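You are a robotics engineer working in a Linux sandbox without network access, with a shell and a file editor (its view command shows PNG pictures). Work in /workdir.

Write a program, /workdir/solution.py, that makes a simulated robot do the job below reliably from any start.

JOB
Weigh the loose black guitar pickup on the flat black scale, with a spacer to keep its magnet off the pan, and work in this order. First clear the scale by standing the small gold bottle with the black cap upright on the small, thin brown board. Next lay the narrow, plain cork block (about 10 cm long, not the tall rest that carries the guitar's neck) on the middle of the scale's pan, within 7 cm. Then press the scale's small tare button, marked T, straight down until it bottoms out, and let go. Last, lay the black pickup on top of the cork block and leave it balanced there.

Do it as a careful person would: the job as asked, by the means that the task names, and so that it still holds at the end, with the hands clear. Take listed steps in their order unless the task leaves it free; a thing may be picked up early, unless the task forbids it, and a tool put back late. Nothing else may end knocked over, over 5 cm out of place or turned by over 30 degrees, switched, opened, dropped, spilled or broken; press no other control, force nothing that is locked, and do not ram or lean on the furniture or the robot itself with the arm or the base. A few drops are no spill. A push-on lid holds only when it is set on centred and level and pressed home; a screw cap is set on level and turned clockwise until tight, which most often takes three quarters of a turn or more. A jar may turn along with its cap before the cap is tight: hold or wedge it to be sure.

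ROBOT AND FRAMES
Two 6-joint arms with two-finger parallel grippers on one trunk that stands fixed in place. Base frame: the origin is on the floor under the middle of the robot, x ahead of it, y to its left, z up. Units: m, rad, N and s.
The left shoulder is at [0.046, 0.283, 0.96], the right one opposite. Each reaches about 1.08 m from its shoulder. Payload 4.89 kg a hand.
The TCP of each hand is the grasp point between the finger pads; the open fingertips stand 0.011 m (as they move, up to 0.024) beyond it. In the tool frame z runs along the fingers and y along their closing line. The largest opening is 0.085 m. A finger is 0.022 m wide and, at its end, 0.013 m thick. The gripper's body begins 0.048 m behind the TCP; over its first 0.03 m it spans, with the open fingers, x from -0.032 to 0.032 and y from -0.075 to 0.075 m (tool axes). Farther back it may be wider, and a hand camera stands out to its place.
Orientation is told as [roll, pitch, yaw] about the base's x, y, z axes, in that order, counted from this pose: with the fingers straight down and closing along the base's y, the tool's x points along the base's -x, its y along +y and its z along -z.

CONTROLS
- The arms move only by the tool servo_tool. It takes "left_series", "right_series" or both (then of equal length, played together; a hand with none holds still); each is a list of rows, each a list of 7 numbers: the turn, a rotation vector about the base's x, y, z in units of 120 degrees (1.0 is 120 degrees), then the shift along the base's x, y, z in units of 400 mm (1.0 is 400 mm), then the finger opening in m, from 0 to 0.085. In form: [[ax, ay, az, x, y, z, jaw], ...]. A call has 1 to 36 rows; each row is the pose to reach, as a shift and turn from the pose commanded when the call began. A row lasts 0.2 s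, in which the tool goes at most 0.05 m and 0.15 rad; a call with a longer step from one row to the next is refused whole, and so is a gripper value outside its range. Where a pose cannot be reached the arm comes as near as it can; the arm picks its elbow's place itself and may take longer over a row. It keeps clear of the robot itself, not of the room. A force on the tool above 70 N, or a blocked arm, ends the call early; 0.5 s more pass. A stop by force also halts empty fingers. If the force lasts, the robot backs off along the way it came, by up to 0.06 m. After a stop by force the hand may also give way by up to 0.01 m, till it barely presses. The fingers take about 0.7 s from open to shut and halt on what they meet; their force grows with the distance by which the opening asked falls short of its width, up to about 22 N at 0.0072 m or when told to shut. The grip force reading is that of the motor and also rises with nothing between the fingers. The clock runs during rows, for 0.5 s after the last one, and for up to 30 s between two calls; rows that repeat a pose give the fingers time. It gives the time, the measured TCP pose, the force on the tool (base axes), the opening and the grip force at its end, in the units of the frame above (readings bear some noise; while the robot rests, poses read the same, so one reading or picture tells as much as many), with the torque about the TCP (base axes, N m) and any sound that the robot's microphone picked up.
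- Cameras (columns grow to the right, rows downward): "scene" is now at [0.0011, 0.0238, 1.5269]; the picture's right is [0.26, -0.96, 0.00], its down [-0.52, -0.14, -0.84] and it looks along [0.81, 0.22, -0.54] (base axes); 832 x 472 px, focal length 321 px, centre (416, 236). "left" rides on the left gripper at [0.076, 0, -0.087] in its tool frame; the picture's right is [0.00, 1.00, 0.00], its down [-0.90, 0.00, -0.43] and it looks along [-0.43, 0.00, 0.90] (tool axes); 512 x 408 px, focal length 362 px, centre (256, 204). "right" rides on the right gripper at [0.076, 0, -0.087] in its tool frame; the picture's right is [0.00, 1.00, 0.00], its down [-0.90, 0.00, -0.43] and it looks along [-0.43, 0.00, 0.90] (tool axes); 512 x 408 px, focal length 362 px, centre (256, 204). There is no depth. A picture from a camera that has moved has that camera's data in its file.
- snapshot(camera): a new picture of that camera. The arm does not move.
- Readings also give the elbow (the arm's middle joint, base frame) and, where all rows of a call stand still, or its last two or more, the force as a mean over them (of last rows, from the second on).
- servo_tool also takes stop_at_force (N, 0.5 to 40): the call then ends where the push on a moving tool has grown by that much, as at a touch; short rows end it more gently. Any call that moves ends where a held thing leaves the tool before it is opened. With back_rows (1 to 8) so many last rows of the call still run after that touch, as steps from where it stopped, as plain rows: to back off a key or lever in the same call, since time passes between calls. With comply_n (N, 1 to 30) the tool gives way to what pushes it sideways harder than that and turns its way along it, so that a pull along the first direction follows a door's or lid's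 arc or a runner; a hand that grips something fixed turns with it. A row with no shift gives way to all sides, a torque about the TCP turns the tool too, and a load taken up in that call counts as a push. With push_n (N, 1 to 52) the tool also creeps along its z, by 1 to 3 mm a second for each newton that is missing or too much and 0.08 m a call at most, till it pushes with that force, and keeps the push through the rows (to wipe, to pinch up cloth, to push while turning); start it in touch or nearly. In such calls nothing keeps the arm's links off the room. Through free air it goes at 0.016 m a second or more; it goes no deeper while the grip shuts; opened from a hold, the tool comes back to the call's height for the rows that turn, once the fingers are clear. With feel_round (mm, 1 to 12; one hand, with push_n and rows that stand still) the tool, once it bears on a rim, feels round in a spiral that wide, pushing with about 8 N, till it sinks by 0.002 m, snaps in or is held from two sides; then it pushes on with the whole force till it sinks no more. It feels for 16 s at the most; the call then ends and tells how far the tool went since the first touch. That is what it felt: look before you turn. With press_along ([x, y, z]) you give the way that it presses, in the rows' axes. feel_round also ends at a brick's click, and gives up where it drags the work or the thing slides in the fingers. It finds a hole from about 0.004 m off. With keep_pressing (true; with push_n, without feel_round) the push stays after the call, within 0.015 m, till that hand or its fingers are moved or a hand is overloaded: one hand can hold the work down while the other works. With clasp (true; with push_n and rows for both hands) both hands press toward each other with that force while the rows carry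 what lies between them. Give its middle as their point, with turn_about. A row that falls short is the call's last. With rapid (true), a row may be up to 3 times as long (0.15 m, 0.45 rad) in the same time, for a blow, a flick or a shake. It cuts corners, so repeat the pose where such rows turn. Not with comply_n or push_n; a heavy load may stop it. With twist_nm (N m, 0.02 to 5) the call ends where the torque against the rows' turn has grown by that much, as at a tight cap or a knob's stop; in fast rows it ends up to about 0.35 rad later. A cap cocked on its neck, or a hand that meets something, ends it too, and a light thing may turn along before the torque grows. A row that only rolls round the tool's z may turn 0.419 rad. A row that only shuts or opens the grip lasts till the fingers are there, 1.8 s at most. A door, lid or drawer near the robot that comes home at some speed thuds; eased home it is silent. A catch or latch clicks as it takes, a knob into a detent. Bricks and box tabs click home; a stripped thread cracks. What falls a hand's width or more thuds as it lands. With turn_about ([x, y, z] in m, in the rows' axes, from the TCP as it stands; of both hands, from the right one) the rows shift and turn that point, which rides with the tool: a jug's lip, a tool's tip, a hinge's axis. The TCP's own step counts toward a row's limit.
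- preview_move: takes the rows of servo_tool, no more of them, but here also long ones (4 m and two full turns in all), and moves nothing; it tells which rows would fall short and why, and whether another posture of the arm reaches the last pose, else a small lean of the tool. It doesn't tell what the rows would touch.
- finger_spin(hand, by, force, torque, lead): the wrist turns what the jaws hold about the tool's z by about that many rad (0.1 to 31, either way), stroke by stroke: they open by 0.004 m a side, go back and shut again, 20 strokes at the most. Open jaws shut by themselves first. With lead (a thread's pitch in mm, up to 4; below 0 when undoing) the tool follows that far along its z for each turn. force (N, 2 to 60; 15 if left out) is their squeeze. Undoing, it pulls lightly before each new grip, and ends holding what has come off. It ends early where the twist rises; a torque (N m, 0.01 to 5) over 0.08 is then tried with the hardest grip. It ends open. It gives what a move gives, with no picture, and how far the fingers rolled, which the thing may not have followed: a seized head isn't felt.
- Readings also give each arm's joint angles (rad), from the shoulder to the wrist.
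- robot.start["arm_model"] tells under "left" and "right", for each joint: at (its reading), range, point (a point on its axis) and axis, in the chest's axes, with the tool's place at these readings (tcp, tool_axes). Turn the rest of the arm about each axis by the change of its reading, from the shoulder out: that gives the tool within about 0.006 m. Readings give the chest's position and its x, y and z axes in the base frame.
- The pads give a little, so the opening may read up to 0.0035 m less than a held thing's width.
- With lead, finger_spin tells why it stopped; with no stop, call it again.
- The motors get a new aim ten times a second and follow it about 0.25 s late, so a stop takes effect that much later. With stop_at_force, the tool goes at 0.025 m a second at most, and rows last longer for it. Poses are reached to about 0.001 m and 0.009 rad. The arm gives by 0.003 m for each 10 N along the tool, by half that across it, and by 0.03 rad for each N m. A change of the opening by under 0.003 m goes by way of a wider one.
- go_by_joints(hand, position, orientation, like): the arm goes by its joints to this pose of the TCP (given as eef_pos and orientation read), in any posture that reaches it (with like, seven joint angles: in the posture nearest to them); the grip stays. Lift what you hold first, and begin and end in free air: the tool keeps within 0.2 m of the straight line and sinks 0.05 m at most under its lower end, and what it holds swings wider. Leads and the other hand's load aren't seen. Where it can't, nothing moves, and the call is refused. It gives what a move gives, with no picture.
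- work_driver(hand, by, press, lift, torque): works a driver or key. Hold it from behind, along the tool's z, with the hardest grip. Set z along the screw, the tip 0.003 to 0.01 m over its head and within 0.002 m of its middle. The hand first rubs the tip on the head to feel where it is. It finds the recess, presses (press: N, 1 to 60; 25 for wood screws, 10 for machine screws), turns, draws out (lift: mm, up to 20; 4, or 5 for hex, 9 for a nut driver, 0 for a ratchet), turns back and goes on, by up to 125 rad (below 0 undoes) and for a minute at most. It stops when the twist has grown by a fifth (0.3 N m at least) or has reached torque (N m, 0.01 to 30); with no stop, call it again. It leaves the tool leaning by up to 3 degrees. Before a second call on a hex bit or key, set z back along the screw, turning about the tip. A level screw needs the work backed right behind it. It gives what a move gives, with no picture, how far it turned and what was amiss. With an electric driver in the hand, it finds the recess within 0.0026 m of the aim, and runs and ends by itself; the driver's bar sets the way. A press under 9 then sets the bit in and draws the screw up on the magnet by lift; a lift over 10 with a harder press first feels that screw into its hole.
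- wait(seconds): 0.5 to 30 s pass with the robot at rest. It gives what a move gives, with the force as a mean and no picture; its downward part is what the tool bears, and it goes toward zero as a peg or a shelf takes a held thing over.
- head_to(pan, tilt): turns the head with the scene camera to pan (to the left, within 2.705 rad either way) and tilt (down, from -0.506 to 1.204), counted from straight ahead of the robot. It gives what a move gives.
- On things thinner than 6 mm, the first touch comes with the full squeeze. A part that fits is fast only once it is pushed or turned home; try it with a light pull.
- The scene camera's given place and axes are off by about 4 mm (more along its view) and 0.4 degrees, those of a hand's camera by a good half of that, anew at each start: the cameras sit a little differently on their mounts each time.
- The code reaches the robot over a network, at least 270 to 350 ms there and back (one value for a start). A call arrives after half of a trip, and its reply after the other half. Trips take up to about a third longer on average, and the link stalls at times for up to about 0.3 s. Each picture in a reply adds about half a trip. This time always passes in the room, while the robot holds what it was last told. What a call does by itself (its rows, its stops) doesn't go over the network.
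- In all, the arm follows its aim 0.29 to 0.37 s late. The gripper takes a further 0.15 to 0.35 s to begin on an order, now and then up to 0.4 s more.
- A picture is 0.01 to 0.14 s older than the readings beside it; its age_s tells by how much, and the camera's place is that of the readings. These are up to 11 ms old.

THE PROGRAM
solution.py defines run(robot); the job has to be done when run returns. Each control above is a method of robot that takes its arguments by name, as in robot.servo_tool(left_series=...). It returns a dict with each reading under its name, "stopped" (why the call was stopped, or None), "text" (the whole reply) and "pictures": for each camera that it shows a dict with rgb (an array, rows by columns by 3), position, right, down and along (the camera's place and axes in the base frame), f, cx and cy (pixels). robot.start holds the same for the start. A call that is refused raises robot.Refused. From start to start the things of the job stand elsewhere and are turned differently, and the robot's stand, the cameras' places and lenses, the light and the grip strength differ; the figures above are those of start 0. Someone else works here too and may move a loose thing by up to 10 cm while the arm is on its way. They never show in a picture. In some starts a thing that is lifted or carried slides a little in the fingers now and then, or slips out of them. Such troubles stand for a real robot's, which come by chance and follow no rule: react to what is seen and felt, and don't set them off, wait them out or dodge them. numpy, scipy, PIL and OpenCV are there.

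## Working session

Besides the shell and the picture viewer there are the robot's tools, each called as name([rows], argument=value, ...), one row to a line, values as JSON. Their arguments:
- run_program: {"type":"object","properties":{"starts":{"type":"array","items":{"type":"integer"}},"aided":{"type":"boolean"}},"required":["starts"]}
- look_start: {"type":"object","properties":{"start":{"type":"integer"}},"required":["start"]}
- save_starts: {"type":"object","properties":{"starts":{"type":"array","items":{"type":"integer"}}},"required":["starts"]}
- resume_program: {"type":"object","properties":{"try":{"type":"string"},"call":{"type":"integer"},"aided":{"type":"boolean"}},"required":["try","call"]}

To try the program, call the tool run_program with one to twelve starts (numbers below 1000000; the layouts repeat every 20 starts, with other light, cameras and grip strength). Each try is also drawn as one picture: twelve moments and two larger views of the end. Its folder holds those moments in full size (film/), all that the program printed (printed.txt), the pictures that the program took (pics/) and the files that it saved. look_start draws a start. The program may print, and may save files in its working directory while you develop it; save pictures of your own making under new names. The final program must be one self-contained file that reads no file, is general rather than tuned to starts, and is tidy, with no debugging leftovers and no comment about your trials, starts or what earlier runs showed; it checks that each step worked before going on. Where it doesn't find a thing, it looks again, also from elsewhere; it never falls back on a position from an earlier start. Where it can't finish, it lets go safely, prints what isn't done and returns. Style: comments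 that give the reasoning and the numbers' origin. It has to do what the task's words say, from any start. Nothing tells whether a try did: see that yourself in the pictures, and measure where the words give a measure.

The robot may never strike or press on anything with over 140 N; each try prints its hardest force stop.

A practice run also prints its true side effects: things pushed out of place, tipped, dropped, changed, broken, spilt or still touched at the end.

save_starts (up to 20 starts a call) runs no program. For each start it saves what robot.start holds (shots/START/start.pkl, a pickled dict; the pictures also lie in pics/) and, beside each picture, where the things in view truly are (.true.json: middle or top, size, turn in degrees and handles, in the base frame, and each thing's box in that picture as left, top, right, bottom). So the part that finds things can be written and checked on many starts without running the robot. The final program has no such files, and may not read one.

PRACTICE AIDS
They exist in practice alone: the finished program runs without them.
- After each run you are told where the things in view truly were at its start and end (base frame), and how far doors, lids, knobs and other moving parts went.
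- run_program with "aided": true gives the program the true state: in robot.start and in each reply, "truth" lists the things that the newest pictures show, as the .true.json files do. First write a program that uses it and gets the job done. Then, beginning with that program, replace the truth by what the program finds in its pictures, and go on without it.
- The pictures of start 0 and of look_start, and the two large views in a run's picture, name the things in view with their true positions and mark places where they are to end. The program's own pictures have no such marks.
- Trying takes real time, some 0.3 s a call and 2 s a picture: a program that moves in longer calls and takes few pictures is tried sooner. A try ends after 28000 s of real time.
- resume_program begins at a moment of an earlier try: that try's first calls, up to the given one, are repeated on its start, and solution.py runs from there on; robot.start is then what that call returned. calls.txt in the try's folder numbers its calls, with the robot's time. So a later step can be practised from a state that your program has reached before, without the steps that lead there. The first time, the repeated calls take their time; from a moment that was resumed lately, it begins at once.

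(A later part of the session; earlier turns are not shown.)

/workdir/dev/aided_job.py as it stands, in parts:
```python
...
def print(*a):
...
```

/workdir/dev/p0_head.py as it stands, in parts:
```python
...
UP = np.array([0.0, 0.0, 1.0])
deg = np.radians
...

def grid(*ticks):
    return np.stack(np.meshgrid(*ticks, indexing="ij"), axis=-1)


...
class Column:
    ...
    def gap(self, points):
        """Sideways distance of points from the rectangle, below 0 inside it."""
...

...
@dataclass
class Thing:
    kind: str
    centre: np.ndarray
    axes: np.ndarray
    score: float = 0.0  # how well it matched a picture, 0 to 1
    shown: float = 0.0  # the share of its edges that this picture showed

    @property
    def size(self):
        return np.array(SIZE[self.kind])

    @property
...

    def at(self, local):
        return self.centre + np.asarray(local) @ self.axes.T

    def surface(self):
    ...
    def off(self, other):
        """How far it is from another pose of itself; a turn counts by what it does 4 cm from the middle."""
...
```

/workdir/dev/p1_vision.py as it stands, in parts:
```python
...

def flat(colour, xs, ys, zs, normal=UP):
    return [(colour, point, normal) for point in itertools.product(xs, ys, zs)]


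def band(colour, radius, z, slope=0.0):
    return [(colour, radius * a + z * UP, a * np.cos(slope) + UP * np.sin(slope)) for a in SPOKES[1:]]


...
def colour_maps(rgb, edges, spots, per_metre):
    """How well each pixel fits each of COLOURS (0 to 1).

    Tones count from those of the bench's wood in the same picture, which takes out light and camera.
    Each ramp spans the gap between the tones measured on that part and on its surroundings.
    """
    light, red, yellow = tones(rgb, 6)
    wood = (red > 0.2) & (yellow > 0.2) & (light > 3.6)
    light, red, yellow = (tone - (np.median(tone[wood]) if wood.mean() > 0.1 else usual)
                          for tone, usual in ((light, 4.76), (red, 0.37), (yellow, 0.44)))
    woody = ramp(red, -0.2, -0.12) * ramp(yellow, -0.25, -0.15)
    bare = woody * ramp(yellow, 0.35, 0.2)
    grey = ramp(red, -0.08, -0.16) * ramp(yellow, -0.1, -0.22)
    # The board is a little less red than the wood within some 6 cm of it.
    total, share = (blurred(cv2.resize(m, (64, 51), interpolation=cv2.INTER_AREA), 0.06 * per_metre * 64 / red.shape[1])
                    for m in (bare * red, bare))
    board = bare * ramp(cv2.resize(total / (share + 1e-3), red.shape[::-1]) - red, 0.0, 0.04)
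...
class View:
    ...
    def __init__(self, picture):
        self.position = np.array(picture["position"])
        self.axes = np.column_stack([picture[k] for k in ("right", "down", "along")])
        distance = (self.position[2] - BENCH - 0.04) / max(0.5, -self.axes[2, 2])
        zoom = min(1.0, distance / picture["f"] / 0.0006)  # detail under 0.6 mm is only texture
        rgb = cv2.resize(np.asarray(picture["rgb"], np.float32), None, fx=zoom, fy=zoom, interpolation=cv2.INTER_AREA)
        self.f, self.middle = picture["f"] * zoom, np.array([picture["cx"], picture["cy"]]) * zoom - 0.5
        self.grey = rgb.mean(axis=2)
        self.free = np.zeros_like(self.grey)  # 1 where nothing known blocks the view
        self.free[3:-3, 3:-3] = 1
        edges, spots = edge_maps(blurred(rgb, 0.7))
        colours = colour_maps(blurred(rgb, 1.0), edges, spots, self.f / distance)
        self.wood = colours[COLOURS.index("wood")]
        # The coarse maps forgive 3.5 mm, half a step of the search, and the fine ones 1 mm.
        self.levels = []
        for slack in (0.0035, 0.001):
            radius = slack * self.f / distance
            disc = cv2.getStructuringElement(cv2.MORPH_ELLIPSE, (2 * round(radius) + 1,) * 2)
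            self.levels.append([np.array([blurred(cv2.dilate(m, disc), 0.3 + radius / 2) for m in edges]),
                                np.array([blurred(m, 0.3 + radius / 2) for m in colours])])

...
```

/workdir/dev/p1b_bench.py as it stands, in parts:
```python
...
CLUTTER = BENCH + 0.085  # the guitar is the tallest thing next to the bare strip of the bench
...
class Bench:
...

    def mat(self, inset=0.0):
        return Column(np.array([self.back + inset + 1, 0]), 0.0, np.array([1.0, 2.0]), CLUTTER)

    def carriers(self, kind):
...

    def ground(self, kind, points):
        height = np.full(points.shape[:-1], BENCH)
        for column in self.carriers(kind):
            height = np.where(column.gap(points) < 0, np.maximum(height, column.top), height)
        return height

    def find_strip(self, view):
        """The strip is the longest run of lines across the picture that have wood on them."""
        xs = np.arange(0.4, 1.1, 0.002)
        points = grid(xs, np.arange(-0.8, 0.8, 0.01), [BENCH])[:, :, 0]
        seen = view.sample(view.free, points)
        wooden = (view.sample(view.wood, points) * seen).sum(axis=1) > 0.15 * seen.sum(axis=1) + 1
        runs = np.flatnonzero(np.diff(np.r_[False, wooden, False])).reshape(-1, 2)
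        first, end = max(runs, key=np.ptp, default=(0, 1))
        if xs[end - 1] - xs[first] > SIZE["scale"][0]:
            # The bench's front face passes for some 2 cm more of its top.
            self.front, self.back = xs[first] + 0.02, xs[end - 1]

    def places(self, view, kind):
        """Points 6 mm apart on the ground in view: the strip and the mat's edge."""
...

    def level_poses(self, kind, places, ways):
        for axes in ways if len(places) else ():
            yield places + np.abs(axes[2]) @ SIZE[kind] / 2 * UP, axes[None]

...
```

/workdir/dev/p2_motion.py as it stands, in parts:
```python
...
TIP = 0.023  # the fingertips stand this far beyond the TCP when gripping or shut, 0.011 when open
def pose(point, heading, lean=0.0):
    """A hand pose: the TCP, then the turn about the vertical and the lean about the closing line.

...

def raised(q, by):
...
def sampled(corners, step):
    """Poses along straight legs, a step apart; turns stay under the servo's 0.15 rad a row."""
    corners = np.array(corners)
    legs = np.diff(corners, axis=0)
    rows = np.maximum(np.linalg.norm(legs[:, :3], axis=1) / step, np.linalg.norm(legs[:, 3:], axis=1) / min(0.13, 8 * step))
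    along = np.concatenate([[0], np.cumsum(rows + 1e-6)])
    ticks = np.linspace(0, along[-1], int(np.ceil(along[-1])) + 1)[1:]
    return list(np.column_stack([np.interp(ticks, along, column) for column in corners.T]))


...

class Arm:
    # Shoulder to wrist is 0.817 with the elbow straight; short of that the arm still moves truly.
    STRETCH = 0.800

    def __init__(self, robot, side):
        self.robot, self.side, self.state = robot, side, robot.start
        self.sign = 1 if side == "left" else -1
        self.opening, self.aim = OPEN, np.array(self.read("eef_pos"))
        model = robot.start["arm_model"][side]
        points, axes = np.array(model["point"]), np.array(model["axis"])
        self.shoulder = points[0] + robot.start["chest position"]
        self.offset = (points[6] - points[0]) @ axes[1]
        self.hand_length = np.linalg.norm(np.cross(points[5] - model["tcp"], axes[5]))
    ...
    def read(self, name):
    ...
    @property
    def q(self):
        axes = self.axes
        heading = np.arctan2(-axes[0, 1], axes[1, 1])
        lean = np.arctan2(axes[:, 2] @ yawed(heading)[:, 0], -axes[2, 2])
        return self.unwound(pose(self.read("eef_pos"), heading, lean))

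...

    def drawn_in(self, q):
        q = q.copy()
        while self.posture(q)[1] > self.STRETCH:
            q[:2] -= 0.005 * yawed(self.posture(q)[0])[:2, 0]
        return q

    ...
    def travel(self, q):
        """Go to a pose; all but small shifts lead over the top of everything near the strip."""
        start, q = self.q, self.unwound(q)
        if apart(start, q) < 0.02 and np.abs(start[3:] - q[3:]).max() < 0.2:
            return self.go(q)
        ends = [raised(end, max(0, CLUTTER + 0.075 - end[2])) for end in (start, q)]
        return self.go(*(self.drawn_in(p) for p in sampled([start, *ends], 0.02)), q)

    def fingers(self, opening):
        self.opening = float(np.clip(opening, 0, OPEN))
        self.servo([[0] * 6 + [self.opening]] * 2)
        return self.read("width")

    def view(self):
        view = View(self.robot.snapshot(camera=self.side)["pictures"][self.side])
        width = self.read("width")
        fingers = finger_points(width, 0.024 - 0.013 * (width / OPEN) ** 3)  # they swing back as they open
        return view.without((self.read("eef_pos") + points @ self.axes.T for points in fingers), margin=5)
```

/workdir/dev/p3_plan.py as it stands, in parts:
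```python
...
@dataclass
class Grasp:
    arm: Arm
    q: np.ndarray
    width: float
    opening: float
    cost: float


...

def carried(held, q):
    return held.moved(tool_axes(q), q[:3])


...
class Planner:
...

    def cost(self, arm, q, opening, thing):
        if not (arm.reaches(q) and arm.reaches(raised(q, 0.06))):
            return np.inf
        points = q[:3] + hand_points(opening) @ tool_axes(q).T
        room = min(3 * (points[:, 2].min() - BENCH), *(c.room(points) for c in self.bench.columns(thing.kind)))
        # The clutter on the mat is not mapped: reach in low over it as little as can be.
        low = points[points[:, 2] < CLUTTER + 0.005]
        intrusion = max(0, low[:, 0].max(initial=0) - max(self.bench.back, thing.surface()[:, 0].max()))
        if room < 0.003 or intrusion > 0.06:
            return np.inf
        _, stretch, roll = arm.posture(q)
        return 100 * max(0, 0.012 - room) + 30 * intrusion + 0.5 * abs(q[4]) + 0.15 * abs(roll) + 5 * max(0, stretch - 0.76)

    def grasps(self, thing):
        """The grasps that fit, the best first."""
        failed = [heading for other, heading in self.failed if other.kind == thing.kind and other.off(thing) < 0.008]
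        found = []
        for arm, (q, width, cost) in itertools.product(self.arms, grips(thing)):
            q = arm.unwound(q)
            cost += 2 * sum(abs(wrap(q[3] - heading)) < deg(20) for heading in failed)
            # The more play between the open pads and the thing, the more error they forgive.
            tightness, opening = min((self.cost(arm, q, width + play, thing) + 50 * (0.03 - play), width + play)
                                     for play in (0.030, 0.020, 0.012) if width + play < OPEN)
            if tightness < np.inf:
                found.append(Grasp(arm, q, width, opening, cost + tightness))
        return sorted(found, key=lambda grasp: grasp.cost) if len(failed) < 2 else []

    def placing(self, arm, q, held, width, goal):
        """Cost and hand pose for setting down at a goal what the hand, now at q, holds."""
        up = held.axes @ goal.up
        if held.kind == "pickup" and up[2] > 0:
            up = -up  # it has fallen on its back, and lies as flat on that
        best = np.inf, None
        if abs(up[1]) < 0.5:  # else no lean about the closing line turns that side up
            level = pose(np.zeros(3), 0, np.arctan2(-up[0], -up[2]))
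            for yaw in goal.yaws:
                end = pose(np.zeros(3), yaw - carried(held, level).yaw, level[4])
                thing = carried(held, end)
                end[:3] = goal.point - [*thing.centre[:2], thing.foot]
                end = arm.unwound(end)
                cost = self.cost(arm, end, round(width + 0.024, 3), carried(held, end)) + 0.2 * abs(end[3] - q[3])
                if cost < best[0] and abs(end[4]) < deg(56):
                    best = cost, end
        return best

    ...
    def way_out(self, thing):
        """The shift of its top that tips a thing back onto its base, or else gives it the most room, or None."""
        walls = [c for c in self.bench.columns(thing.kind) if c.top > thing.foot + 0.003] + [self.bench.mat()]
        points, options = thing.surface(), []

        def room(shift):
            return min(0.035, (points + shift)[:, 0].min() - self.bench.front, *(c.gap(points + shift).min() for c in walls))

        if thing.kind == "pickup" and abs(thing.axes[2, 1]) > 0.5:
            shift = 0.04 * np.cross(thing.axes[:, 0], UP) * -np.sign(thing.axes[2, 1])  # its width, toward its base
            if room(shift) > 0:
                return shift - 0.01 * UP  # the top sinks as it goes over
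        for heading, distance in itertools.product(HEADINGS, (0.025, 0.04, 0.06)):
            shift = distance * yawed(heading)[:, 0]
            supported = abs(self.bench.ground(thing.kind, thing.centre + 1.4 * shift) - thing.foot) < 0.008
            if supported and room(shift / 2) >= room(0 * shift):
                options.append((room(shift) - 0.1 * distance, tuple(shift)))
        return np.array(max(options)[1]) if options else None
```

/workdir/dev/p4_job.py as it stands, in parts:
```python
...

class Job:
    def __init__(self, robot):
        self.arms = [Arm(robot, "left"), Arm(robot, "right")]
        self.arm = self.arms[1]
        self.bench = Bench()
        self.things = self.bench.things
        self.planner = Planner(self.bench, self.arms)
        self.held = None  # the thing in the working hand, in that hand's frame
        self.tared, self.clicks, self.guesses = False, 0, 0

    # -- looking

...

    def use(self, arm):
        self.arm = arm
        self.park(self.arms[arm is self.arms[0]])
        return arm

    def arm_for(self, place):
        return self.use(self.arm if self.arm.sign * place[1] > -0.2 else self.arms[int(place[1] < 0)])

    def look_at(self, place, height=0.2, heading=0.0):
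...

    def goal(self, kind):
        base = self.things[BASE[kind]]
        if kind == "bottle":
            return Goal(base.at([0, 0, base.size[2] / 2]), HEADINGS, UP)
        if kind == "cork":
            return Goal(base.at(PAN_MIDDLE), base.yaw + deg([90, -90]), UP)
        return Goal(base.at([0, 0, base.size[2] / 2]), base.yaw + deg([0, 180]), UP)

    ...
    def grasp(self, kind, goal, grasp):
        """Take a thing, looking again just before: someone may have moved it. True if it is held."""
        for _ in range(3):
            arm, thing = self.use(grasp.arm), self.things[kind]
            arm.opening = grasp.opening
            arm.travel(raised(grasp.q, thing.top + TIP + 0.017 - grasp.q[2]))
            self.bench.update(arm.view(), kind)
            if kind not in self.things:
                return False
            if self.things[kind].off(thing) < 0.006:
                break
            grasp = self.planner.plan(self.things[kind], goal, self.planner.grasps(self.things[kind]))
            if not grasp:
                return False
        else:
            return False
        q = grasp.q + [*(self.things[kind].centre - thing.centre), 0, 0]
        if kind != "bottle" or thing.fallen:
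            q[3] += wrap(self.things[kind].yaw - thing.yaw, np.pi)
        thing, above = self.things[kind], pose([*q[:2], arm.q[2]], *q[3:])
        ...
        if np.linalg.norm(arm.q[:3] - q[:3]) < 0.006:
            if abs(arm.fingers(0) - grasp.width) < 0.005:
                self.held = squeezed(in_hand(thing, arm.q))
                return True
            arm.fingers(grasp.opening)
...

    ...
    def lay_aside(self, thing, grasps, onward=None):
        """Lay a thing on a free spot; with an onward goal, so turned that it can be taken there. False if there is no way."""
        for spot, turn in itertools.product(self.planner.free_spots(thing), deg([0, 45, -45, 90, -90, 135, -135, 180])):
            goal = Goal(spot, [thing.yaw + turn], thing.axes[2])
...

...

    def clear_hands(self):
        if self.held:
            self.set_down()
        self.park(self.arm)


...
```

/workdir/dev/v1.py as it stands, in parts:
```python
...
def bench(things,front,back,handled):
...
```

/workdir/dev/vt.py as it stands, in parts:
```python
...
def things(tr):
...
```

```bash
cd /workdir; python3 - <<'EOF'
def sub(f,a,b):
    s=open(f).read(); assert s.count(a)==1,(f,a,s.count(a)); open(f,'w').write(s.replace(a,b))
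f='dev/p0_head.py'
sub(f,'''class Thing:
    kind: str
''','''class Thing:
    """One of the five things of the job, in a pose."""
    kind: str
''')
sub(f,'''    def at(self, local):
''','''    def at(self, local):
        """Points of its own frame in the base frame."""
''')
sub(f,'''def grid(*ticks):
''','''def grid(*ticks):
    """All combinations of some values along each axis."""
''')
f='dev/p1_vision.py'
sub(f,'''def flat(colour, xs, ys, zs, normal=UP):
''','''def flat(colour, xs, ys, zs, normal=UP):
    """Patches on a flat face."""
''')
sub(f,'''def band(colour, radius, z, slope=0.0):
''','''def band(colour, radius, z, slope=0.0):
    """Patches all round a turned body."""
''')
sub(f,'''    wood = (red > 0.2) & (yellow > 0.2) & (light > 3.6)
''','''    wood = (red > 0.2) & (yellow > 0.2) & (light > 3.6)  # warm and not dark; if too little shows, its usual tones serve
''')
sub(f,'''        self.levels = []
''','''        self.levels = []
''')
f='dev/p1b_bench.py'
sub(f,'''    def mat(self, inset=0.0):
''','''    def mat(self, inset=0.0):
        """All that lies behind the strip, as one obstacle."""
''')
sub(f,'''    def ground(self, kind, points):
''','''    def ground(self, kind, points):
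        """The height at which a thing with its middle over these points would rest."""
''')
sub(f,'''    def level_poses(self, kind, places, ways):
''','''    def level_poses(self, kind, places, ways):
        """For each way to rest, a batch of poses that covers the places."""
''')
sub(f,'''        wooden = (view''','''        # Wood on 15 % of a line is enough, as the scale and the things cover much of the rest.
        wooden = (view''')
f='dev/p2_motion.py'
sub(f,'''    rows = np.maximum(np.linalg.norm(legs[:, :3], axis=1) / step, np.linalg.norm(legs[:, 3:], axis=1) / min(0.13, 8 * step))
''','''    shifts, turns = np.linalg.norm(legs[:, :3], axis=1), np.linalg.norm(legs[:, 3:], axis=1)
    rows = np.maximum(shifts / step, turns / min(0.13, 8 * step))
''')
sub(f,'''class Arm:
    # Shoulder to wrist is 0.817 with the elbow straight; short of that the arm still moves truly.
''','''class Arm:
    """One arm with its hand and camera, moved in terms of hand poses."""

    # Upper arm and forearm add up to 0.817; the elbow is kept a little bent.
''')
sub(f,'''    def q(self):
''','''    def q(self):
        """The hand's measured pose."""
''')
sub(f,'''    def drawn_in(self, q):
''','''    def drawn_in(self, q):
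        """A pose drawn toward the shoulder until it is within reach."""
''')
sub(f,'''    def fingers(self, opening):
''','''    def fingers(self, opening):
        """Open or shut the fingers; gives the width that they come to."""
''')
sub(f,'''    def view(self):
''','''    def view(self):
        """A new picture, with the fingers masked out."""
''')
sub(f,'''        ends = [raised(end, max(0, CLUTTER + 0.075 - end[2])) for end in (start, q)]
''','''        ends = [raised(end, max(0, CLUTTER + TIP + 0.05 - end[2])) for end in (start, q)]
''')
f='dev/p3_plan.py'
sub(f,'''class Grasp:
    arm: Arm
''','''class Grasp:
    """A way to take a thing: the hand's pose, the width to expect and the opening to come down with."""
    arm: Arm
''')
sub(f,'''def carried(held, q):
''','''def carried(held, q):
    """Where a held thing is when the hand is at q."""
''')
sub(f,'''    def cost(self, arm, q, opening, thing):
''','''    def cost(self, arm, q, opening, thing):
        """The cost of having the hand at q around a thing; infinite if it does not reach or fit."""
''')
sub(f,'''        return 100 * max(0, 0.012 - room) + 30 * intrusion + 0.5 * abs(q[4]) + 0.15 * abs(roll) + 5 * max(0, stretch - 0.76)
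''','''        # A centimetre less than the 12 mm of room wanted costs 1, as do 3 cm of reaching in; comfort only breaks ties.
        comfort = 0.5 * abs(q[4]) + 0.15 * abs(roll) + 5 * max(0, stretch - 0.76)
        return 100 * max(0, 0.012 - room) + 30 * intrusion + comfort
''')
sub(f,'''        """The grasps that fit, the best first."""
''','''        """The grasps that fit, the best first; none after two failures in one place, as it then needs shifting."""
''')
sub(f,'''                if cost < best[0] and abs(end[4]) < deg(56):
''','''                if cost < best[0] and abs(end[4]) < deg(56):  # leaning further, the wrist comes down to the bench
''')
sub(f,'''            return min(0.035, (points + shift)[:, 0].min() - self.bench.front, *(c.gap(points + shift).min() for c in walls))
''','''            """Up to the 35 mm that an open finger needs."""
            moved = points + shift
            return min(0.035, moved[:, 0].min() - self.bench.front, *(c.gap(moved).min() for c in walls))
''')
sub(f,'''            supported = abs(''','''            # It must not come near an edge that it would fall over.
            supported = abs(''')
f='dev/p4_job.py'
sub(f,'''        """Lay a thing on a free spot; with an onward goal, so turned that it can be taken there. False if there is no way."""
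''','''        """Lay a thing on a free spot, so turned that it can be taken to an onward goal. False if there is no way."""
''')
sub(f,'''class Job:
    def __init__''','''class Job:
    """Does the steps in their order, each until a picture or a reading shows that it holds."""

    def __init__''')
sub(f,'''    def use(self, arm):
''','''    def use(self, arm):
        """Work with an arm; the other gets out of its way."""
''')
sub(f,'''    def arm_for(self, place):
''','''    def arm_for(self, place):
        """Keep to the working arm unless a place lies well over on the other's side."""
''')
sub(f,'''    def goal(self, kind):
''','''    def goal(self, kind):
        """The middle of a thing's base; the cork lies across the pan, in line with the way that things come."""
''')
sub(f,'''            arm.travel(raised(grasp.q, thing.top + TIP + 0.017 - grasp.q[2]))
''','''            arm.travel(raised(grasp.q, thing.top + TIP + 0.017 - grasp.q[2]))  # the open tips some 3 cm over it
''')
sub(f,'''            if self.things[kind].off(thing) < 0.006:
''','''            if self.things[kind].off(thing) < 0.006:  # no more than two views differ by
''')
sub(f,'''            if abs(arm.fingers(0) - grasp.width) < 0.005:
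''','''            if abs(arm.fingers(0) - grasp.width) < 0.005:  # the pads give by up to 3.5 mm
''')
sub(f,'''    def clear_hands(self):
''','''    def clear_hands(self):
        """Put down whatever is still held, and get out of the way."""
''')
EOF
python3 dev/build.py; awk 'length>120{print FILENAME":"FNR": "length": "$0}' solution.py; python3 - <<'EOF'
import ast,re
src=open('/workdir/solution.py').read(); t=ast.parse(src)
names=set()
for n in ast.walk(t):
    if isinstance(n,(ast.FunctionDef,ast.ClassDef)): names.add(n.name)
    if isinstance(n,ast.Assign):
        for x in n.targets:
            for y in ast.walk(x):
                if isinstance(y,ast.Name): names.add(y.id)
                if isinstance(y,ast.Attribute): names.add(y.attr)
    if isinstance(n,(ast.Import,ast.ImportFrom)):
        for a in n.names: names.add(a.asname or a.name)
print([n for n in names if len(re.findall(r'\b'+n+r'\b',src))<2])
EOF
grep -n '"wood"\|"brass"' solution.py
```

```text
[]
152:COLOURS = ("dark", "pale", "dot", "gold", "brass", "label", "wood", "plain", "shade", "board", "not board")
246:    + [p for normal in (UP, -UP, (0, 1, 0)) for p in flat("brass", (-0.01, 0.01), (0.026,), (-0.0095,), normal)], 0.014)
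305:            "brass": ramp(yellow, -0.15, 0.0),
307:            "wood": bare,
337:        self.wood = colours[COLOURS.index("wood")]
```

run_program(starts=[100,101,102,103,104,105,106,107,108,109])

```text
start 100: the program ran to its end; ended at 166 s after 67 calls; force stops 0; side effects: none; picture: runs/011_start100/film.png
truly, at the start (base frame, m): gold touch-up bottle middle [0.778, 0.0, 0.909], turned -90.0 degrees; fibreboard offcut middle [0.802, 0.328, 0.863], turned -73.0 degrees; cork block middle [0.675, 0.21, 0.879], turned 85.0 degrees; parts scale pan top [0.778, 0.0, 0.878], turned -90.0 degrees; parts scale tare button middle [0.674, -0.055, 0.879], slid to -0.0 (shut 0.0, open 0.002); black spare pickup middle [0.822, -0.212, 0.87], turned 142.0 degrees
truly, at the end (base frame, m): gold touch-up bottle middle [0.804, 0.326, 0.897], turned -92.0 degrees; fibreboard offcut middle [0.802, 0.328, 0.863], turned -73.0 degrees; cork block middle [0.771, 0.001, 0.897], turned 91.0 degrees; parts scale pan top [0.778, 0.0, 0.878], turned -90.0 degrees; parts scale tare button middle [0.674, -0.055, 0.879], slid to -0.0 (shut 0.0, open 0.002); black spare pickup middle [0.775, -0.002, 0.926], turned 93.0 degrees; gold touch-up bottle cap middle [0.804, 0.326, 0.928], turned -92.0 degrees
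truly, parts that move: parts scale tare button slides from 0 (shut) to 2 (open) mm: -0 at the start, -0 to 2 on the way, -0 at the end; pickup selector switch turns from -22 (shut) to 22 (open) degrees: -0 at the start, -0 to -0 on the way, -0 at the end; bass thumbwheel turns from 0 (shut) to 360 (open) degrees: 0 at the start, 0 to 0 on the way, 0 at the end; tailpiece turns from 0 (shut) to 110 (open) degrees: -0 at the start, -0 to -0 on the way, -0 at the end; top tool chest drawer slides from 0 (shut) to 375 (open) mm: 0 at the start, 0 to 0 on the way, 0 at the end; neck volume knob turns from 0 (shut) to 300 (open) degrees: 0 at the start, 0 to 0 on the way, 0 at the end; neck tone knob turns from 0 (shut) to 300 (open) degrees: 0 at the start, 0 to 0 on the way, 0 at the end; second tool chest drawer slides from 0 (shut) to 375 (open) mm: 0 at the start, 0 to 0 on the way, 0 at the end
Done: bottle on the board, cork on the pan, scale tared, pickup on the cork.

start 101: the program ran to its end; ended at 163 s after 67 calls; force stops 0; side effects: none; picture: runs/011_start101/film.png
truly, at the start (base frame, m): gold touch-up bottle middle [0.778, 0.0, 0.909], turned -90.0 degrees; fibreboard offcut middle [0.727, 0.471, 0.863], turned -111.0 degrees; cork block middle [0.754, 0.245, 0.879], turned 84.0 degrees; parts scale pan top [0.778, 0.0, 0.878], turned -90.0 degrees; parts scale tare button middle [0.674, -0.055, 0.879], slid to -0.0 (shut 0.0, open 0.002); black spare pickup middle [0.767, -0.159, 0.87], turned -149.0 degrees; gold touch-up bottle cap middle [0.778, 0.0, 0.94], turned -90.0 degrees
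truly, at the end (base frame, m): gold touch-up bottle middle [0.729, 0.467, 0.897], turned -87.0 degrees; fibreboard offcut middle [0.727, 0.471, 0.863], turned -111.0 degrees; cork block middle [0.774, -0.003, 0.897], turned 90.0 degrees; parts scale pan top [0.778, 0.0, 0.878], turned -90.0 degrees; black spare pickup middle [0.766, -0.01, 0.926], turned -91.0 degrees; gold touch-up bottle cap middle [0.728, 0.467, 0.928], turned -87.0 degrees
truly, parts that move: parts scale tare button slides from 0 (shut) to 2 (open) mm: -0 at the start, -0 to 2 on the way, -0 at the end; pickup selector switch turns from -22 (shut) to 22 (open) degrees: -0 at the start, -0 to -0 on the way, -0 at the end; bass thumbwheel turns from 0 (shut) to 360 (open) degrees: 0 at the start, 0 to 0 on the way, 0 at the end; tailpiece turns from 0 (shut) to 110 (open) degrees: -0 at the start, -0 to -0 on the way, -0 at the end; top tool chest drawer slides from 0 (shut) to 375 (open) mm: 0 at the start, 0 to 0 on the way, 0 at the end; second tool chest drawer slides from 0 (shut) to 375 (open) mm: 0 at the start, 0 to 0 on the way, 0 at the end
Done: bottle on the board, cork on the pan, scale tared, pickup on the cork.

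start 102: the program ran to its end; ended at 232 s after 100 calls; force stops 0; side effects: none; picture: runs/011_start102/film.png
truly, at the start (base frame, m): gold touch-up bottle middle [0.778, -0.1, 0.909], turned -90.0 degrees; fibreboard offcut middle [0.728, 0.48, 0.863], turned 31.0 degrees; cork block middle [0.789, 0.073, 0.879], turned -86.0 degrees; parts scale pan top [0.778, -0.1, 0.878], turned -90.0 degrees; parts scale tare button middle [0.674, -0.155, 0.879], slid to -0.0 (shut 0.0, open 0.002); black spare pickup middle [0.735, -0.292, 0.87], turned -151.0 degrees; gold touch-up bottle cap middle [0.778, -0.1, 0.94], turned -90.0 degrees; parts scale middle [0.76, -0.1, 0.869], turned -90.0 degrees
truly, at the end (base frame, m): gold touch-up bottle middle [0.73, 0.476, 0.897], turned -94.0 degrees; fibreboard offcut middle [0.728, 0.48, 0.863], turned 31.0 degrees; cork block middle [0.775, -0.097, 0.897], turned -88.0 degrees; parts scale pan top [0.778, -0.1, 0.878], turned -90.0 degrees; black spare pickup middle [0.768, -0.091, 0.926], turned -86.0 degrees; gold touch-up bottle cap middle [0.73, 0.476, 0.928], turned -94.0 degrees
truly, parts that move: parts scale tare button slides from 0 (shut) to 2 (open) mm: -0 at the start, -0 to 2 on the way, -0 at the end; pickup selector switch turns from -22 (shut) to 22 (open) degrees: -0 at the start, -0 to -0 on the way, -0 at the end; bass thumbwheel turns from 0 (shut) to 360 (open) degrees: 0 at the start, 0 to 0 on the way, 0 at the end; tailpiece turns from 0 (shut) to 110 (open) degrees: -0 at the start, -0 to -0 on the way, -0 at the end; top tool chest drawer slides from 0 (shut) to 375 (open) mm: 0 at the start, 0 to 0 on the way, 0 at the end; neck volume knob turns from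 0 (shut) to 300 (open) degrees: 0 at the start, 0 to 0 on the way, 0 at the end; second tool chest drawer slides from 0 (shut) to 375 (open) mm: 0 at the start, 0 to 0 on the way, 0 at the end
Done: bottle on the board, cork on the pan, scale tared, pickup on the cork.

start 103: the program ran to its end; ended at 158 s after 67 calls; force stops 0; side effects: none; picture: runs/011_start103/film.png
truly, at the start (base frame, m): gold touch-up bottle middle [0.778, -0.05, 0.909], turned -90.0 degrees; fibreboard offcut middle [0.678, 0.397, 0.863], turned -139.0 degrees; cork block middle [0.665, 0.107, 0.879], turned -168.0 degrees; parts scale pan top [0.778, -0.05, 0.878], turned -90.0 degrees; parts scale tare button middle [0.674, -0.105, 0.879], slid to -0.0 (shut 0.0, open 0.002); black spare pickup middle [0.707, -0.308, 0.87], turned 84.0 degrees; gold touch-up bottle cap middle [0.778, -0.05, 0.94], turned -90.0 degrees; parts scale middle [0.76, -0.05, 0.869], turned -90.0 degrees
truly, at the end (base frame, m): gold touch-up bottle middle [0.68, 0.401, 0.897], turned -90.0 degrees; fibreboard offcut middle [0.678, 0.397, 0.863], turned -139.0 degrees; cork block middle [0.781, -0.048, 0.897], turned -92.0 degrees; parts scale pan top [0.778, -0.05, 0.878], turned -90.0 degrees; black spare pickup middle [0.783, -0.046, 0.926], turned 86.0 degrees; gold touch-up bottle cap middle [0.68, 0.401, 0.928], turned -90.0 degrees
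truly, parts that move: parts scale tare button slides from 0 (shut) to 2 (open) mm: -0 at the start, -0 to 2 on the way, -0 at the end; pickup selector switch turns from -22 (shut) to 22 (open) degrees: -0 at the start, -0 to -0 on the way, -0 at the end; bass thumbwheel turns from 0 (shut) to 360 (open) degrees: 0 at the start, 0 to 0 on the way, 0 at the end; tailpiece turns from 0 (shut) to 110 (open) degrees: -0 at the start, -0 to -0 on the way, -0 at the end; top tool chest drawer slides from 0 (shut) to 375 (open) mm: 0 at the start, 0 to 0 on the way, 0 at the end; second tool chest drawer slides from 0 (shut) to 375 (open) mm: 0 at the start, 0 to 0 on the way, 0 at the end; third tool chest drawer slides from 0 (shut) to 375 (open) mm: 0 at the start, 0 to 0 on the way, 0 at the end
Done: bottle on the board, cork on the pan, scale tared, pickup on the cork.

start 104: the program ran to its end; ended at 156 s after 67 calls; force stops 0; side effects: none; picture: runs/011_start104/film.png
truly, at the start (base frame, m): gold touch-up bottle middle [0.778, -0.05, 0.909], turned -90.0 degrees; fibreboard offcut middle [0.72, 0.499, 0.863], turned 180.0 degrees; cork block middle [0.742, 0.327, 0.879], turned -120.0 degrees; parts scale pan top [0.778, -0.05, 0.878], turned -90.0 degrees; parts scale tare button middle [0.674, -0.105, 0.879], slid to -0.0 (shut 0.0, open 0.002); black spare pickup middle [0.703, -0.372, 0.87], turned -156.0 degrees; gold touch-up bottle cap middle [0.778, -0.05, 0.94], turned -90.0 degrees
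truly, at the end (base frame, m): gold touch-up bottle middle [0.721, 0.501, 0.897], turned -90.0 degrees; fibreboard offcut middle [0.72, 0.499, 0.863], turned 180.0 degrees; cork block middle [0.779, -0.05, 0.897], turned -90.0 degrees; parts scale pan top [0.778, -0.05, 0.878], turned -90.0 degrees; parts scale tare button middle [0.674, -0.105, 0.879], slid to -0.0 (shut 0.0, open 0.002); black spare pickup middle [0.776, -0.044, 0.926], turned -88.0 degrees; gold touch-up bottle cap middle [0.721, 0.501, 0.928], turned -90.0 degrees
truly, parts that move: parts scale tare button slides from 0 (shut) to 2 (open) mm: -0 at the start, -0 to 2 on the way, -0 at the end; pickup selector switch turns from -22 (shut) to 22 (open) degrees: -0 at the start, -0 to -0 on the way, -0 at the end; bass thumbwheel turns from 0 (shut) to 360 (open) degrees: 0 at the start, 0 to 0 on the way, 0 at the end; tailpiece turns from 0 (shut) to 110 (open) degrees: -0 at the start, -0 to -0 on the way, -0 at the end; top tool chest drawer slides from 0 (shut) to 375 (open) mm: 0 at the start, 0 to 0 on the way, 0 at the end; second tool chest drawer slides from 0 (shut) to 375 (open) mm: 0 at the start, 0 to 0 on the way, 0 at the end; soldering station switch turns from -20 (shut) to 20 (open) degrees: -20 at the start, -20 to -20 on the way, -20 at the end; third tool chest drawer slides from 0 (shut) to 375 (open) mm: 0 at the start, 0 to 0 on the way, 0 at the end
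Done: bottle on the board, cork on the pan, scale tared, pickup on the cork.

start 105: the program ran to its end; ended at 152 s after 67 calls; force stops 0; side effects: none; picture: runs/011_start105/film.png
truly, at the start (base frame, m): gold touch-up bottle middle [0.728, -0.05, 0.909], turned -90.0 degrees; fibreboard offcut middle [0.637, 0.359, 0.863], turned -14.0 degrees; cork block middle [0.743, 0.085, 0.879], turned 161.0 degrees; parts scale pan top [0.728, -0.05, 0.878], turned -90.0 degrees; parts scale tare button middle [0.624, -0.105, 0.879], slid to -0.0 (shut 0.0, open 0.002); black spare pickup middle [0.767, -0.239, 0.87], turned -28.0 degrees; gold touch-up bottle cap middle [0.728, -0.05, 0.94], turned -90.0 degrees; parts scale middle [0.71, -0.05, 0.869], turned -90.0 degrees
truly, at the end (base frame, m): gold touch-up bottle middle [0.635, 0.362, 0.897], turned -90.0 degrees; fibreboard offcut middle [0.637, 0.359, 0.863], turned -14.0 degrees; cork block middle [0.727, -0.052, 0.897], turned 90.0 degrees; parts scale pan top [0.728, -0.05, 0.878], turned -90.0 degrees; black spare pickup middle [0.715, -0.051, 0.926], turned -88.0 degrees; gold touch-up bottle cap middle [0.635, 0.362, 0.928], turned -90.0 degrees
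truly, parts that move: parts scale tare button slides from 0 (shut) to 2 (open) mm: -0 at the start, -0 to 2 on the way, -0 at the end; pickup selector switch turns from -22 (shut) to 22 (open) degrees: -0 at the start, -0 to -0 on the way, -0 at the end; bass thumbwheel turns from 0 (shut) to 360 (open) degrees: 0 at the start, 0 to 0 on the way, 0 at the end; tailpiece turns from 0 (shut) to 110 (open) degrees: -0 at the start, -0 to -0 on the way, -0 at the end; top tool chest drawer slides from 0 (shut) to 375 (open) mm: 0 at the start, 0 to 0 on the way, 0 at the end; second tool chest drawer slides from 0 (shut) to 375 (open) mm: 0 at the start, 0 to 0 on the way, 0 at the end; soldering station switch turns from -20 (shut) to 20 (open) degrees: -20 at the start, -20 to -20 on the way, -20 at the end
Done: bottle on the board, cork on the pan, scale tared, pickup on the cork.

start 106: the program ran to its end; ended at 163 s after 67 calls; force stops 0; side effects: none; picture: runs/011_start106/film.png
truly, at the start (base frame, m): gold touch-up bottle middle [0.778, -0.1, 0.909], turned -90.0 degrees; fibreboard offcut middle [0.816, 0.501, 0.863], turned 175.0 degrees; cork block middle [0.839, 0.051, 0.879], turned -118.0 degrees; parts scale pan top [0.778, -0.1, 0.878], turned -90.0 degrees; parts scale tare button middle [0.674, -0.155, 0.879], slid to -0.0 (shut 0.0, open 0.002); black spare pickup middle [0.71, -0.42, 0.87], turned -37.0 degrees; gold touch-up bottle cap middle [0.778, -0.1, 0.94], turned -90.0 degrees; parts scale middle [0.76, -0.1, 0.869], turned -90.0 degrees
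truly, at the end (base frame, m): gold touch-up bottle middle [0.816, 0.5, 0.897], turned -88.0 degrees; fibreboard offcut middle [0.816, 0.501, 0.863], turned 175.0 degrees; cork block middle [0.777, -0.099, 0.897], turned -90.0 degrees; parts scale pan top [0.778, -0.1, 0.878], turned -90.0 degrees; black spare pickup middle [0.769, -0.101, 0.926], turned -88.0 degrees; gold touch-up bottle cap middle [0.816, 0.5, 0.928], turned -88.0 degrees
truly, parts that move: parts scale tare button slides from 0 (shut) to 2 (open) mm: -0 at the start, -0 to 2 on the way, -0 at the end; pickup selector switch turns from -22 (shut) to 22 (open) degrees: -0 at the start, -0 to -0 on the way, -0 at the end; bass thumbwheel turns from 0 (shut) to 360 (open) degrees: 0 at the start, 0 to 0 on the way, 0 at the end; tailpiece turns from 0 (shut) to 110 (open) degrees: -0 at the start, -0 to -0 on the way, -0 at the end; top tool chest drawer slides from 0 (shut) to 375 (open) mm: 0 at the start, 0 to 0 on the way, 0 at the end; neck volume knob turns from 0 (shut) to 300 (open) degrees: 0 at the start, 0 to 0 on the way, 0 at the end; neck tone knob turns from 0 (shut) to 300 (open) degrees: 0 at the start, 0 to 0 on the way, 0 at the end; second tool chest drawer slides from 0 (shut) to 375 (open) mm: 0 at the start, 0 to 0 on the way, 0 at the end
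Done: bottle on the board, cork on the pan, scale tared, pickup on the cork.

start 107: the program ran to its end; ended at 170 s after 73 calls; force stops 0; side effects: none; picture: runs/011_start107/film.png
truly, at the start (base frame, m): gold touch-up bottle middle [0.778, -0.05, 0.909], turned -90.0 degrees; fibreboard offcut middle [0.813, 0.265, 0.863], turned -120.0 degrees; cork block middle [0.67, 0.11, 0.879], turned 121.0 degrees; parts scale pan top [0.778, -0.05, 0.878], turned -90.0 degrees; parts scale tare button middle [0.674, -0.105, 0.879], slid to -0.0 (shut 0.0, open 0.002); black spare pickup middle [0.771, -0.437, 0.87], turned -177.0 degrees; gold touch-up bottle cap middle [0.778, -0.05, 0.94], turned -90.0 degrees; parts scale middle [0.76, -0.05, 0.869], turned -90.0 degrees
truly, at the end (base frame, m): gold touch-up bottle middle [0.814, 0.262, 0.897], turned -84.0 degrees; fibreboard offcut middle [0.813, 0.265, 0.863], turned -120.0 degrees; cork block middle [0.777, -0.058, 0.897], turned 90.0 degrees; parts scale pan top [0.778, -0.05, 0.878], turned -90.0 degrees; parts scale tare button middle [0.674, -0.105, 0.879], slid to -0.0 (shut 0.0, open 0.002); black spare pickup middle [0.77, -0.056, 0.926], turned -89.0 degrees
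truly, parts that move: parts scale tare button slides from 0 (shut) to 2 (open) mm: -0 at the start, -0 to 2 on the way, -0 at the end; pickup selector switch turns from -22 (shut) to 22 (open) degrees: -0 at the start, -0 to -0 on the way, -0 at the end; bass thumbwheel turns from 0 (shut) to 360 (open) degrees: 0 at the start, 0 to 0 on the way, 0 at the end; tailpiece turns from 0 (shut) to 110 (open) degrees: -0 at the start, -0 to -0 on the way, -0 at the end; top tool chest drawer slides from 0 (shut) to 375 (open) mm: 0 at the start, 0 to 0 on the way, 0 at the end; neck volume knob turns from 0 (shut) to 300 (open) degrees: 0 at the start, 0 to 0 on the way, 0 at the end; neck tone knob turns from 0 (shut) to 300 (open) degrees: 0 at the start, 0 to 0 on the way, 0 at the end; second tool chest drawer slides from 0 (shut) to 375 (open) mm: 0 at the start, 0 to 0 on the way, 0 at the end
Done: bottle on the board, cork on the pan, scale tared, pickup on the cork.

start 108: the program ran to its end; ended at 149 s after 67 calls; force stops 0; side effects: none; picture: runs/011_start108/film.png
truly, at the start (base frame, m): gold touch-up bottle middle [0.778, 0.0, 0.909], turned -90.0 degrees; fibreboard offcut middle [0.805, 0.311, 0.863], turned -3.0 degrees; cork block middle [0.776, 0.186, 0.879], turned -1.0 degrees; parts scale pan top [0.778, 0.0, 0.878], turned -90.0 degrees; parts scale tare button middle [0.674, -0.055, 0.879], slid to -0.0 (shut 0.0, open 0.002); black spare pickup middle [0.808, -0.336, 0.87], turned 57.0 degrees; gold touch-up bottle cap middle [0.778, 0.0, 0.94], turned -90.0 degrees; parts scale middle [0.76, 0.0, 0.869], turned -90.0 degrees
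truly, at the end (base frame, m): gold touch-up bottle middle [0.805, 0.312, 0.897], turned -88.0 degrees; fibreboard offcut middle [0.805, 0.311, 0.863], turned -3.0 degrees; cork block middle [0.777, 0.0, 0.897], turned -90.0 degrees; parts scale pan top [0.778, 0.0, 0.878], turned -90.0 degrees; black spare pickup middle [0.777, -0.002, 0.926], turned 91.0 degrees; gold touch-up bottle cap middle [0.805, 0.312, 0.928], turned -88.0 degrees
truly, parts that move: parts scale tare button slides from 0 (shut) to 2 (open) mm: -0 at the start, -0 to 2 on the way, -0 at the end; pickup selector switch turns from -22 (shut) to 22 (open) degrees: -0 at the start, -0 to -0 on the way, -0 at the end; bass thumbwheel turns from 0 (shut) to 360 (open) degrees: 0 at the start, 0 to 0 on the way, 0 at the end; tailpiece turns from 0 (shut) to 110 (open) degrees: -0 at the start, -0 to -0 on the way, -0 at the end; top tool chest drawer slides from 0 (shut) to 375 (open) mm: 0 at the start, 0 to 0 on the way, 0 at the end; second tool chest drawer slides from 0 (shut) to 375 (open) mm: 0 at the start, 0 to 0 on the way, 0 at the end; soldering station switch turns from -20 (shut) to 20 (open) degrees: -20 at the start, -20 to -20 on the way, -20 at the end; heat dial turns from 0 (shut) to 180 (open) degrees: 0 at the start, 0 to 0 on the way, 0 at the end
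Done: bottle on the board, cork on the pan, scale tared, pickup on the cork.

start 109: the program ran to its end; ended at 174 s after 70 calls; force stops 0; side effects: none; picture: runs/011_start109/film.png
truly, at the start (base frame, m): gold touch-up bottle middle [0.778, -0.1, 0.909], turned -90.0 degrees; fibreboard offcut middle [0.718, 0.185, 0.863], turned -169.0 degrees; cork block middle [0.709, 0.072, 0.879], turned -37.0 degrees; parts scale pan top [0.778, -0.1, 0.878], turned -90.0 degrees; parts scale tare button middle [0.674, -0.155, 0.879], slid to -0.0 (shut 0.0, open 0.002); black spare pickup middle [0.691, -0.433, 0.87], turned -80.0 degrees; gold touch-up bottle cap middle [0.778, -0.1, 0.94], turned -90.0 degrees
truly, at the end (base frame, m): gold touch-up bottle middle [0.721, 0.187, 0.897], turned -87.0 degrees; fibreboard offcut middle [0.718, 0.185, 0.863], turned -169.0 degrees; cork block middle [0.776, -0.098, 0.897], turned -89.0 degrees; parts scale pan top [0.778, -0.1, 0.878], turned -90.0 degrees; parts scale tare button middle [0.674, -0.155, 0.879], slid to -0.0 (shut 0.0, open 0.002); black spare pickup middle [0.77, -0.096, 0.926], turned -89.0 degrees; gold touch-up bottle cap middle [0.721, 0.187, 0.928], turned -87.0 degrees
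truly, parts that move: parts scale tare button slides from 0 (shut) to 2 (open) mm: -0 at the start, -0 to 2 on the way, -0 at the end; pickup selector switch turns from -22 (shut) to 22 (open) degrees: -0 at the start, -0 to -0 on the way, -0 at the end; bass thumbwheel turns from 0 (shut) to 360 (open) degrees: 0 at the start, 0 to 0 on the way, 0 at the end; tailpiece turns from 0 (shut) to 110 (open) degrees: -0 at the start, -0 to -0 on the way, -0 at the end; top tool chest drawer slides from 0 (shut) to 375 (open) mm: 0 at the start, 0 to 0 on the way, 0 at the end; second tool chest drawer slides from 0 (shut) to 375 (open) mm: 0 at the start, 0 to 0 on the way, 0 at the end; third tool chest drawer slides from 0 (shut) to 375 (open) mm: 0 at the start, 0 to 0 on the way, 0 at the end
Done: bottle on the board, cork on the pan, scale tared, pickup on the cork.
```

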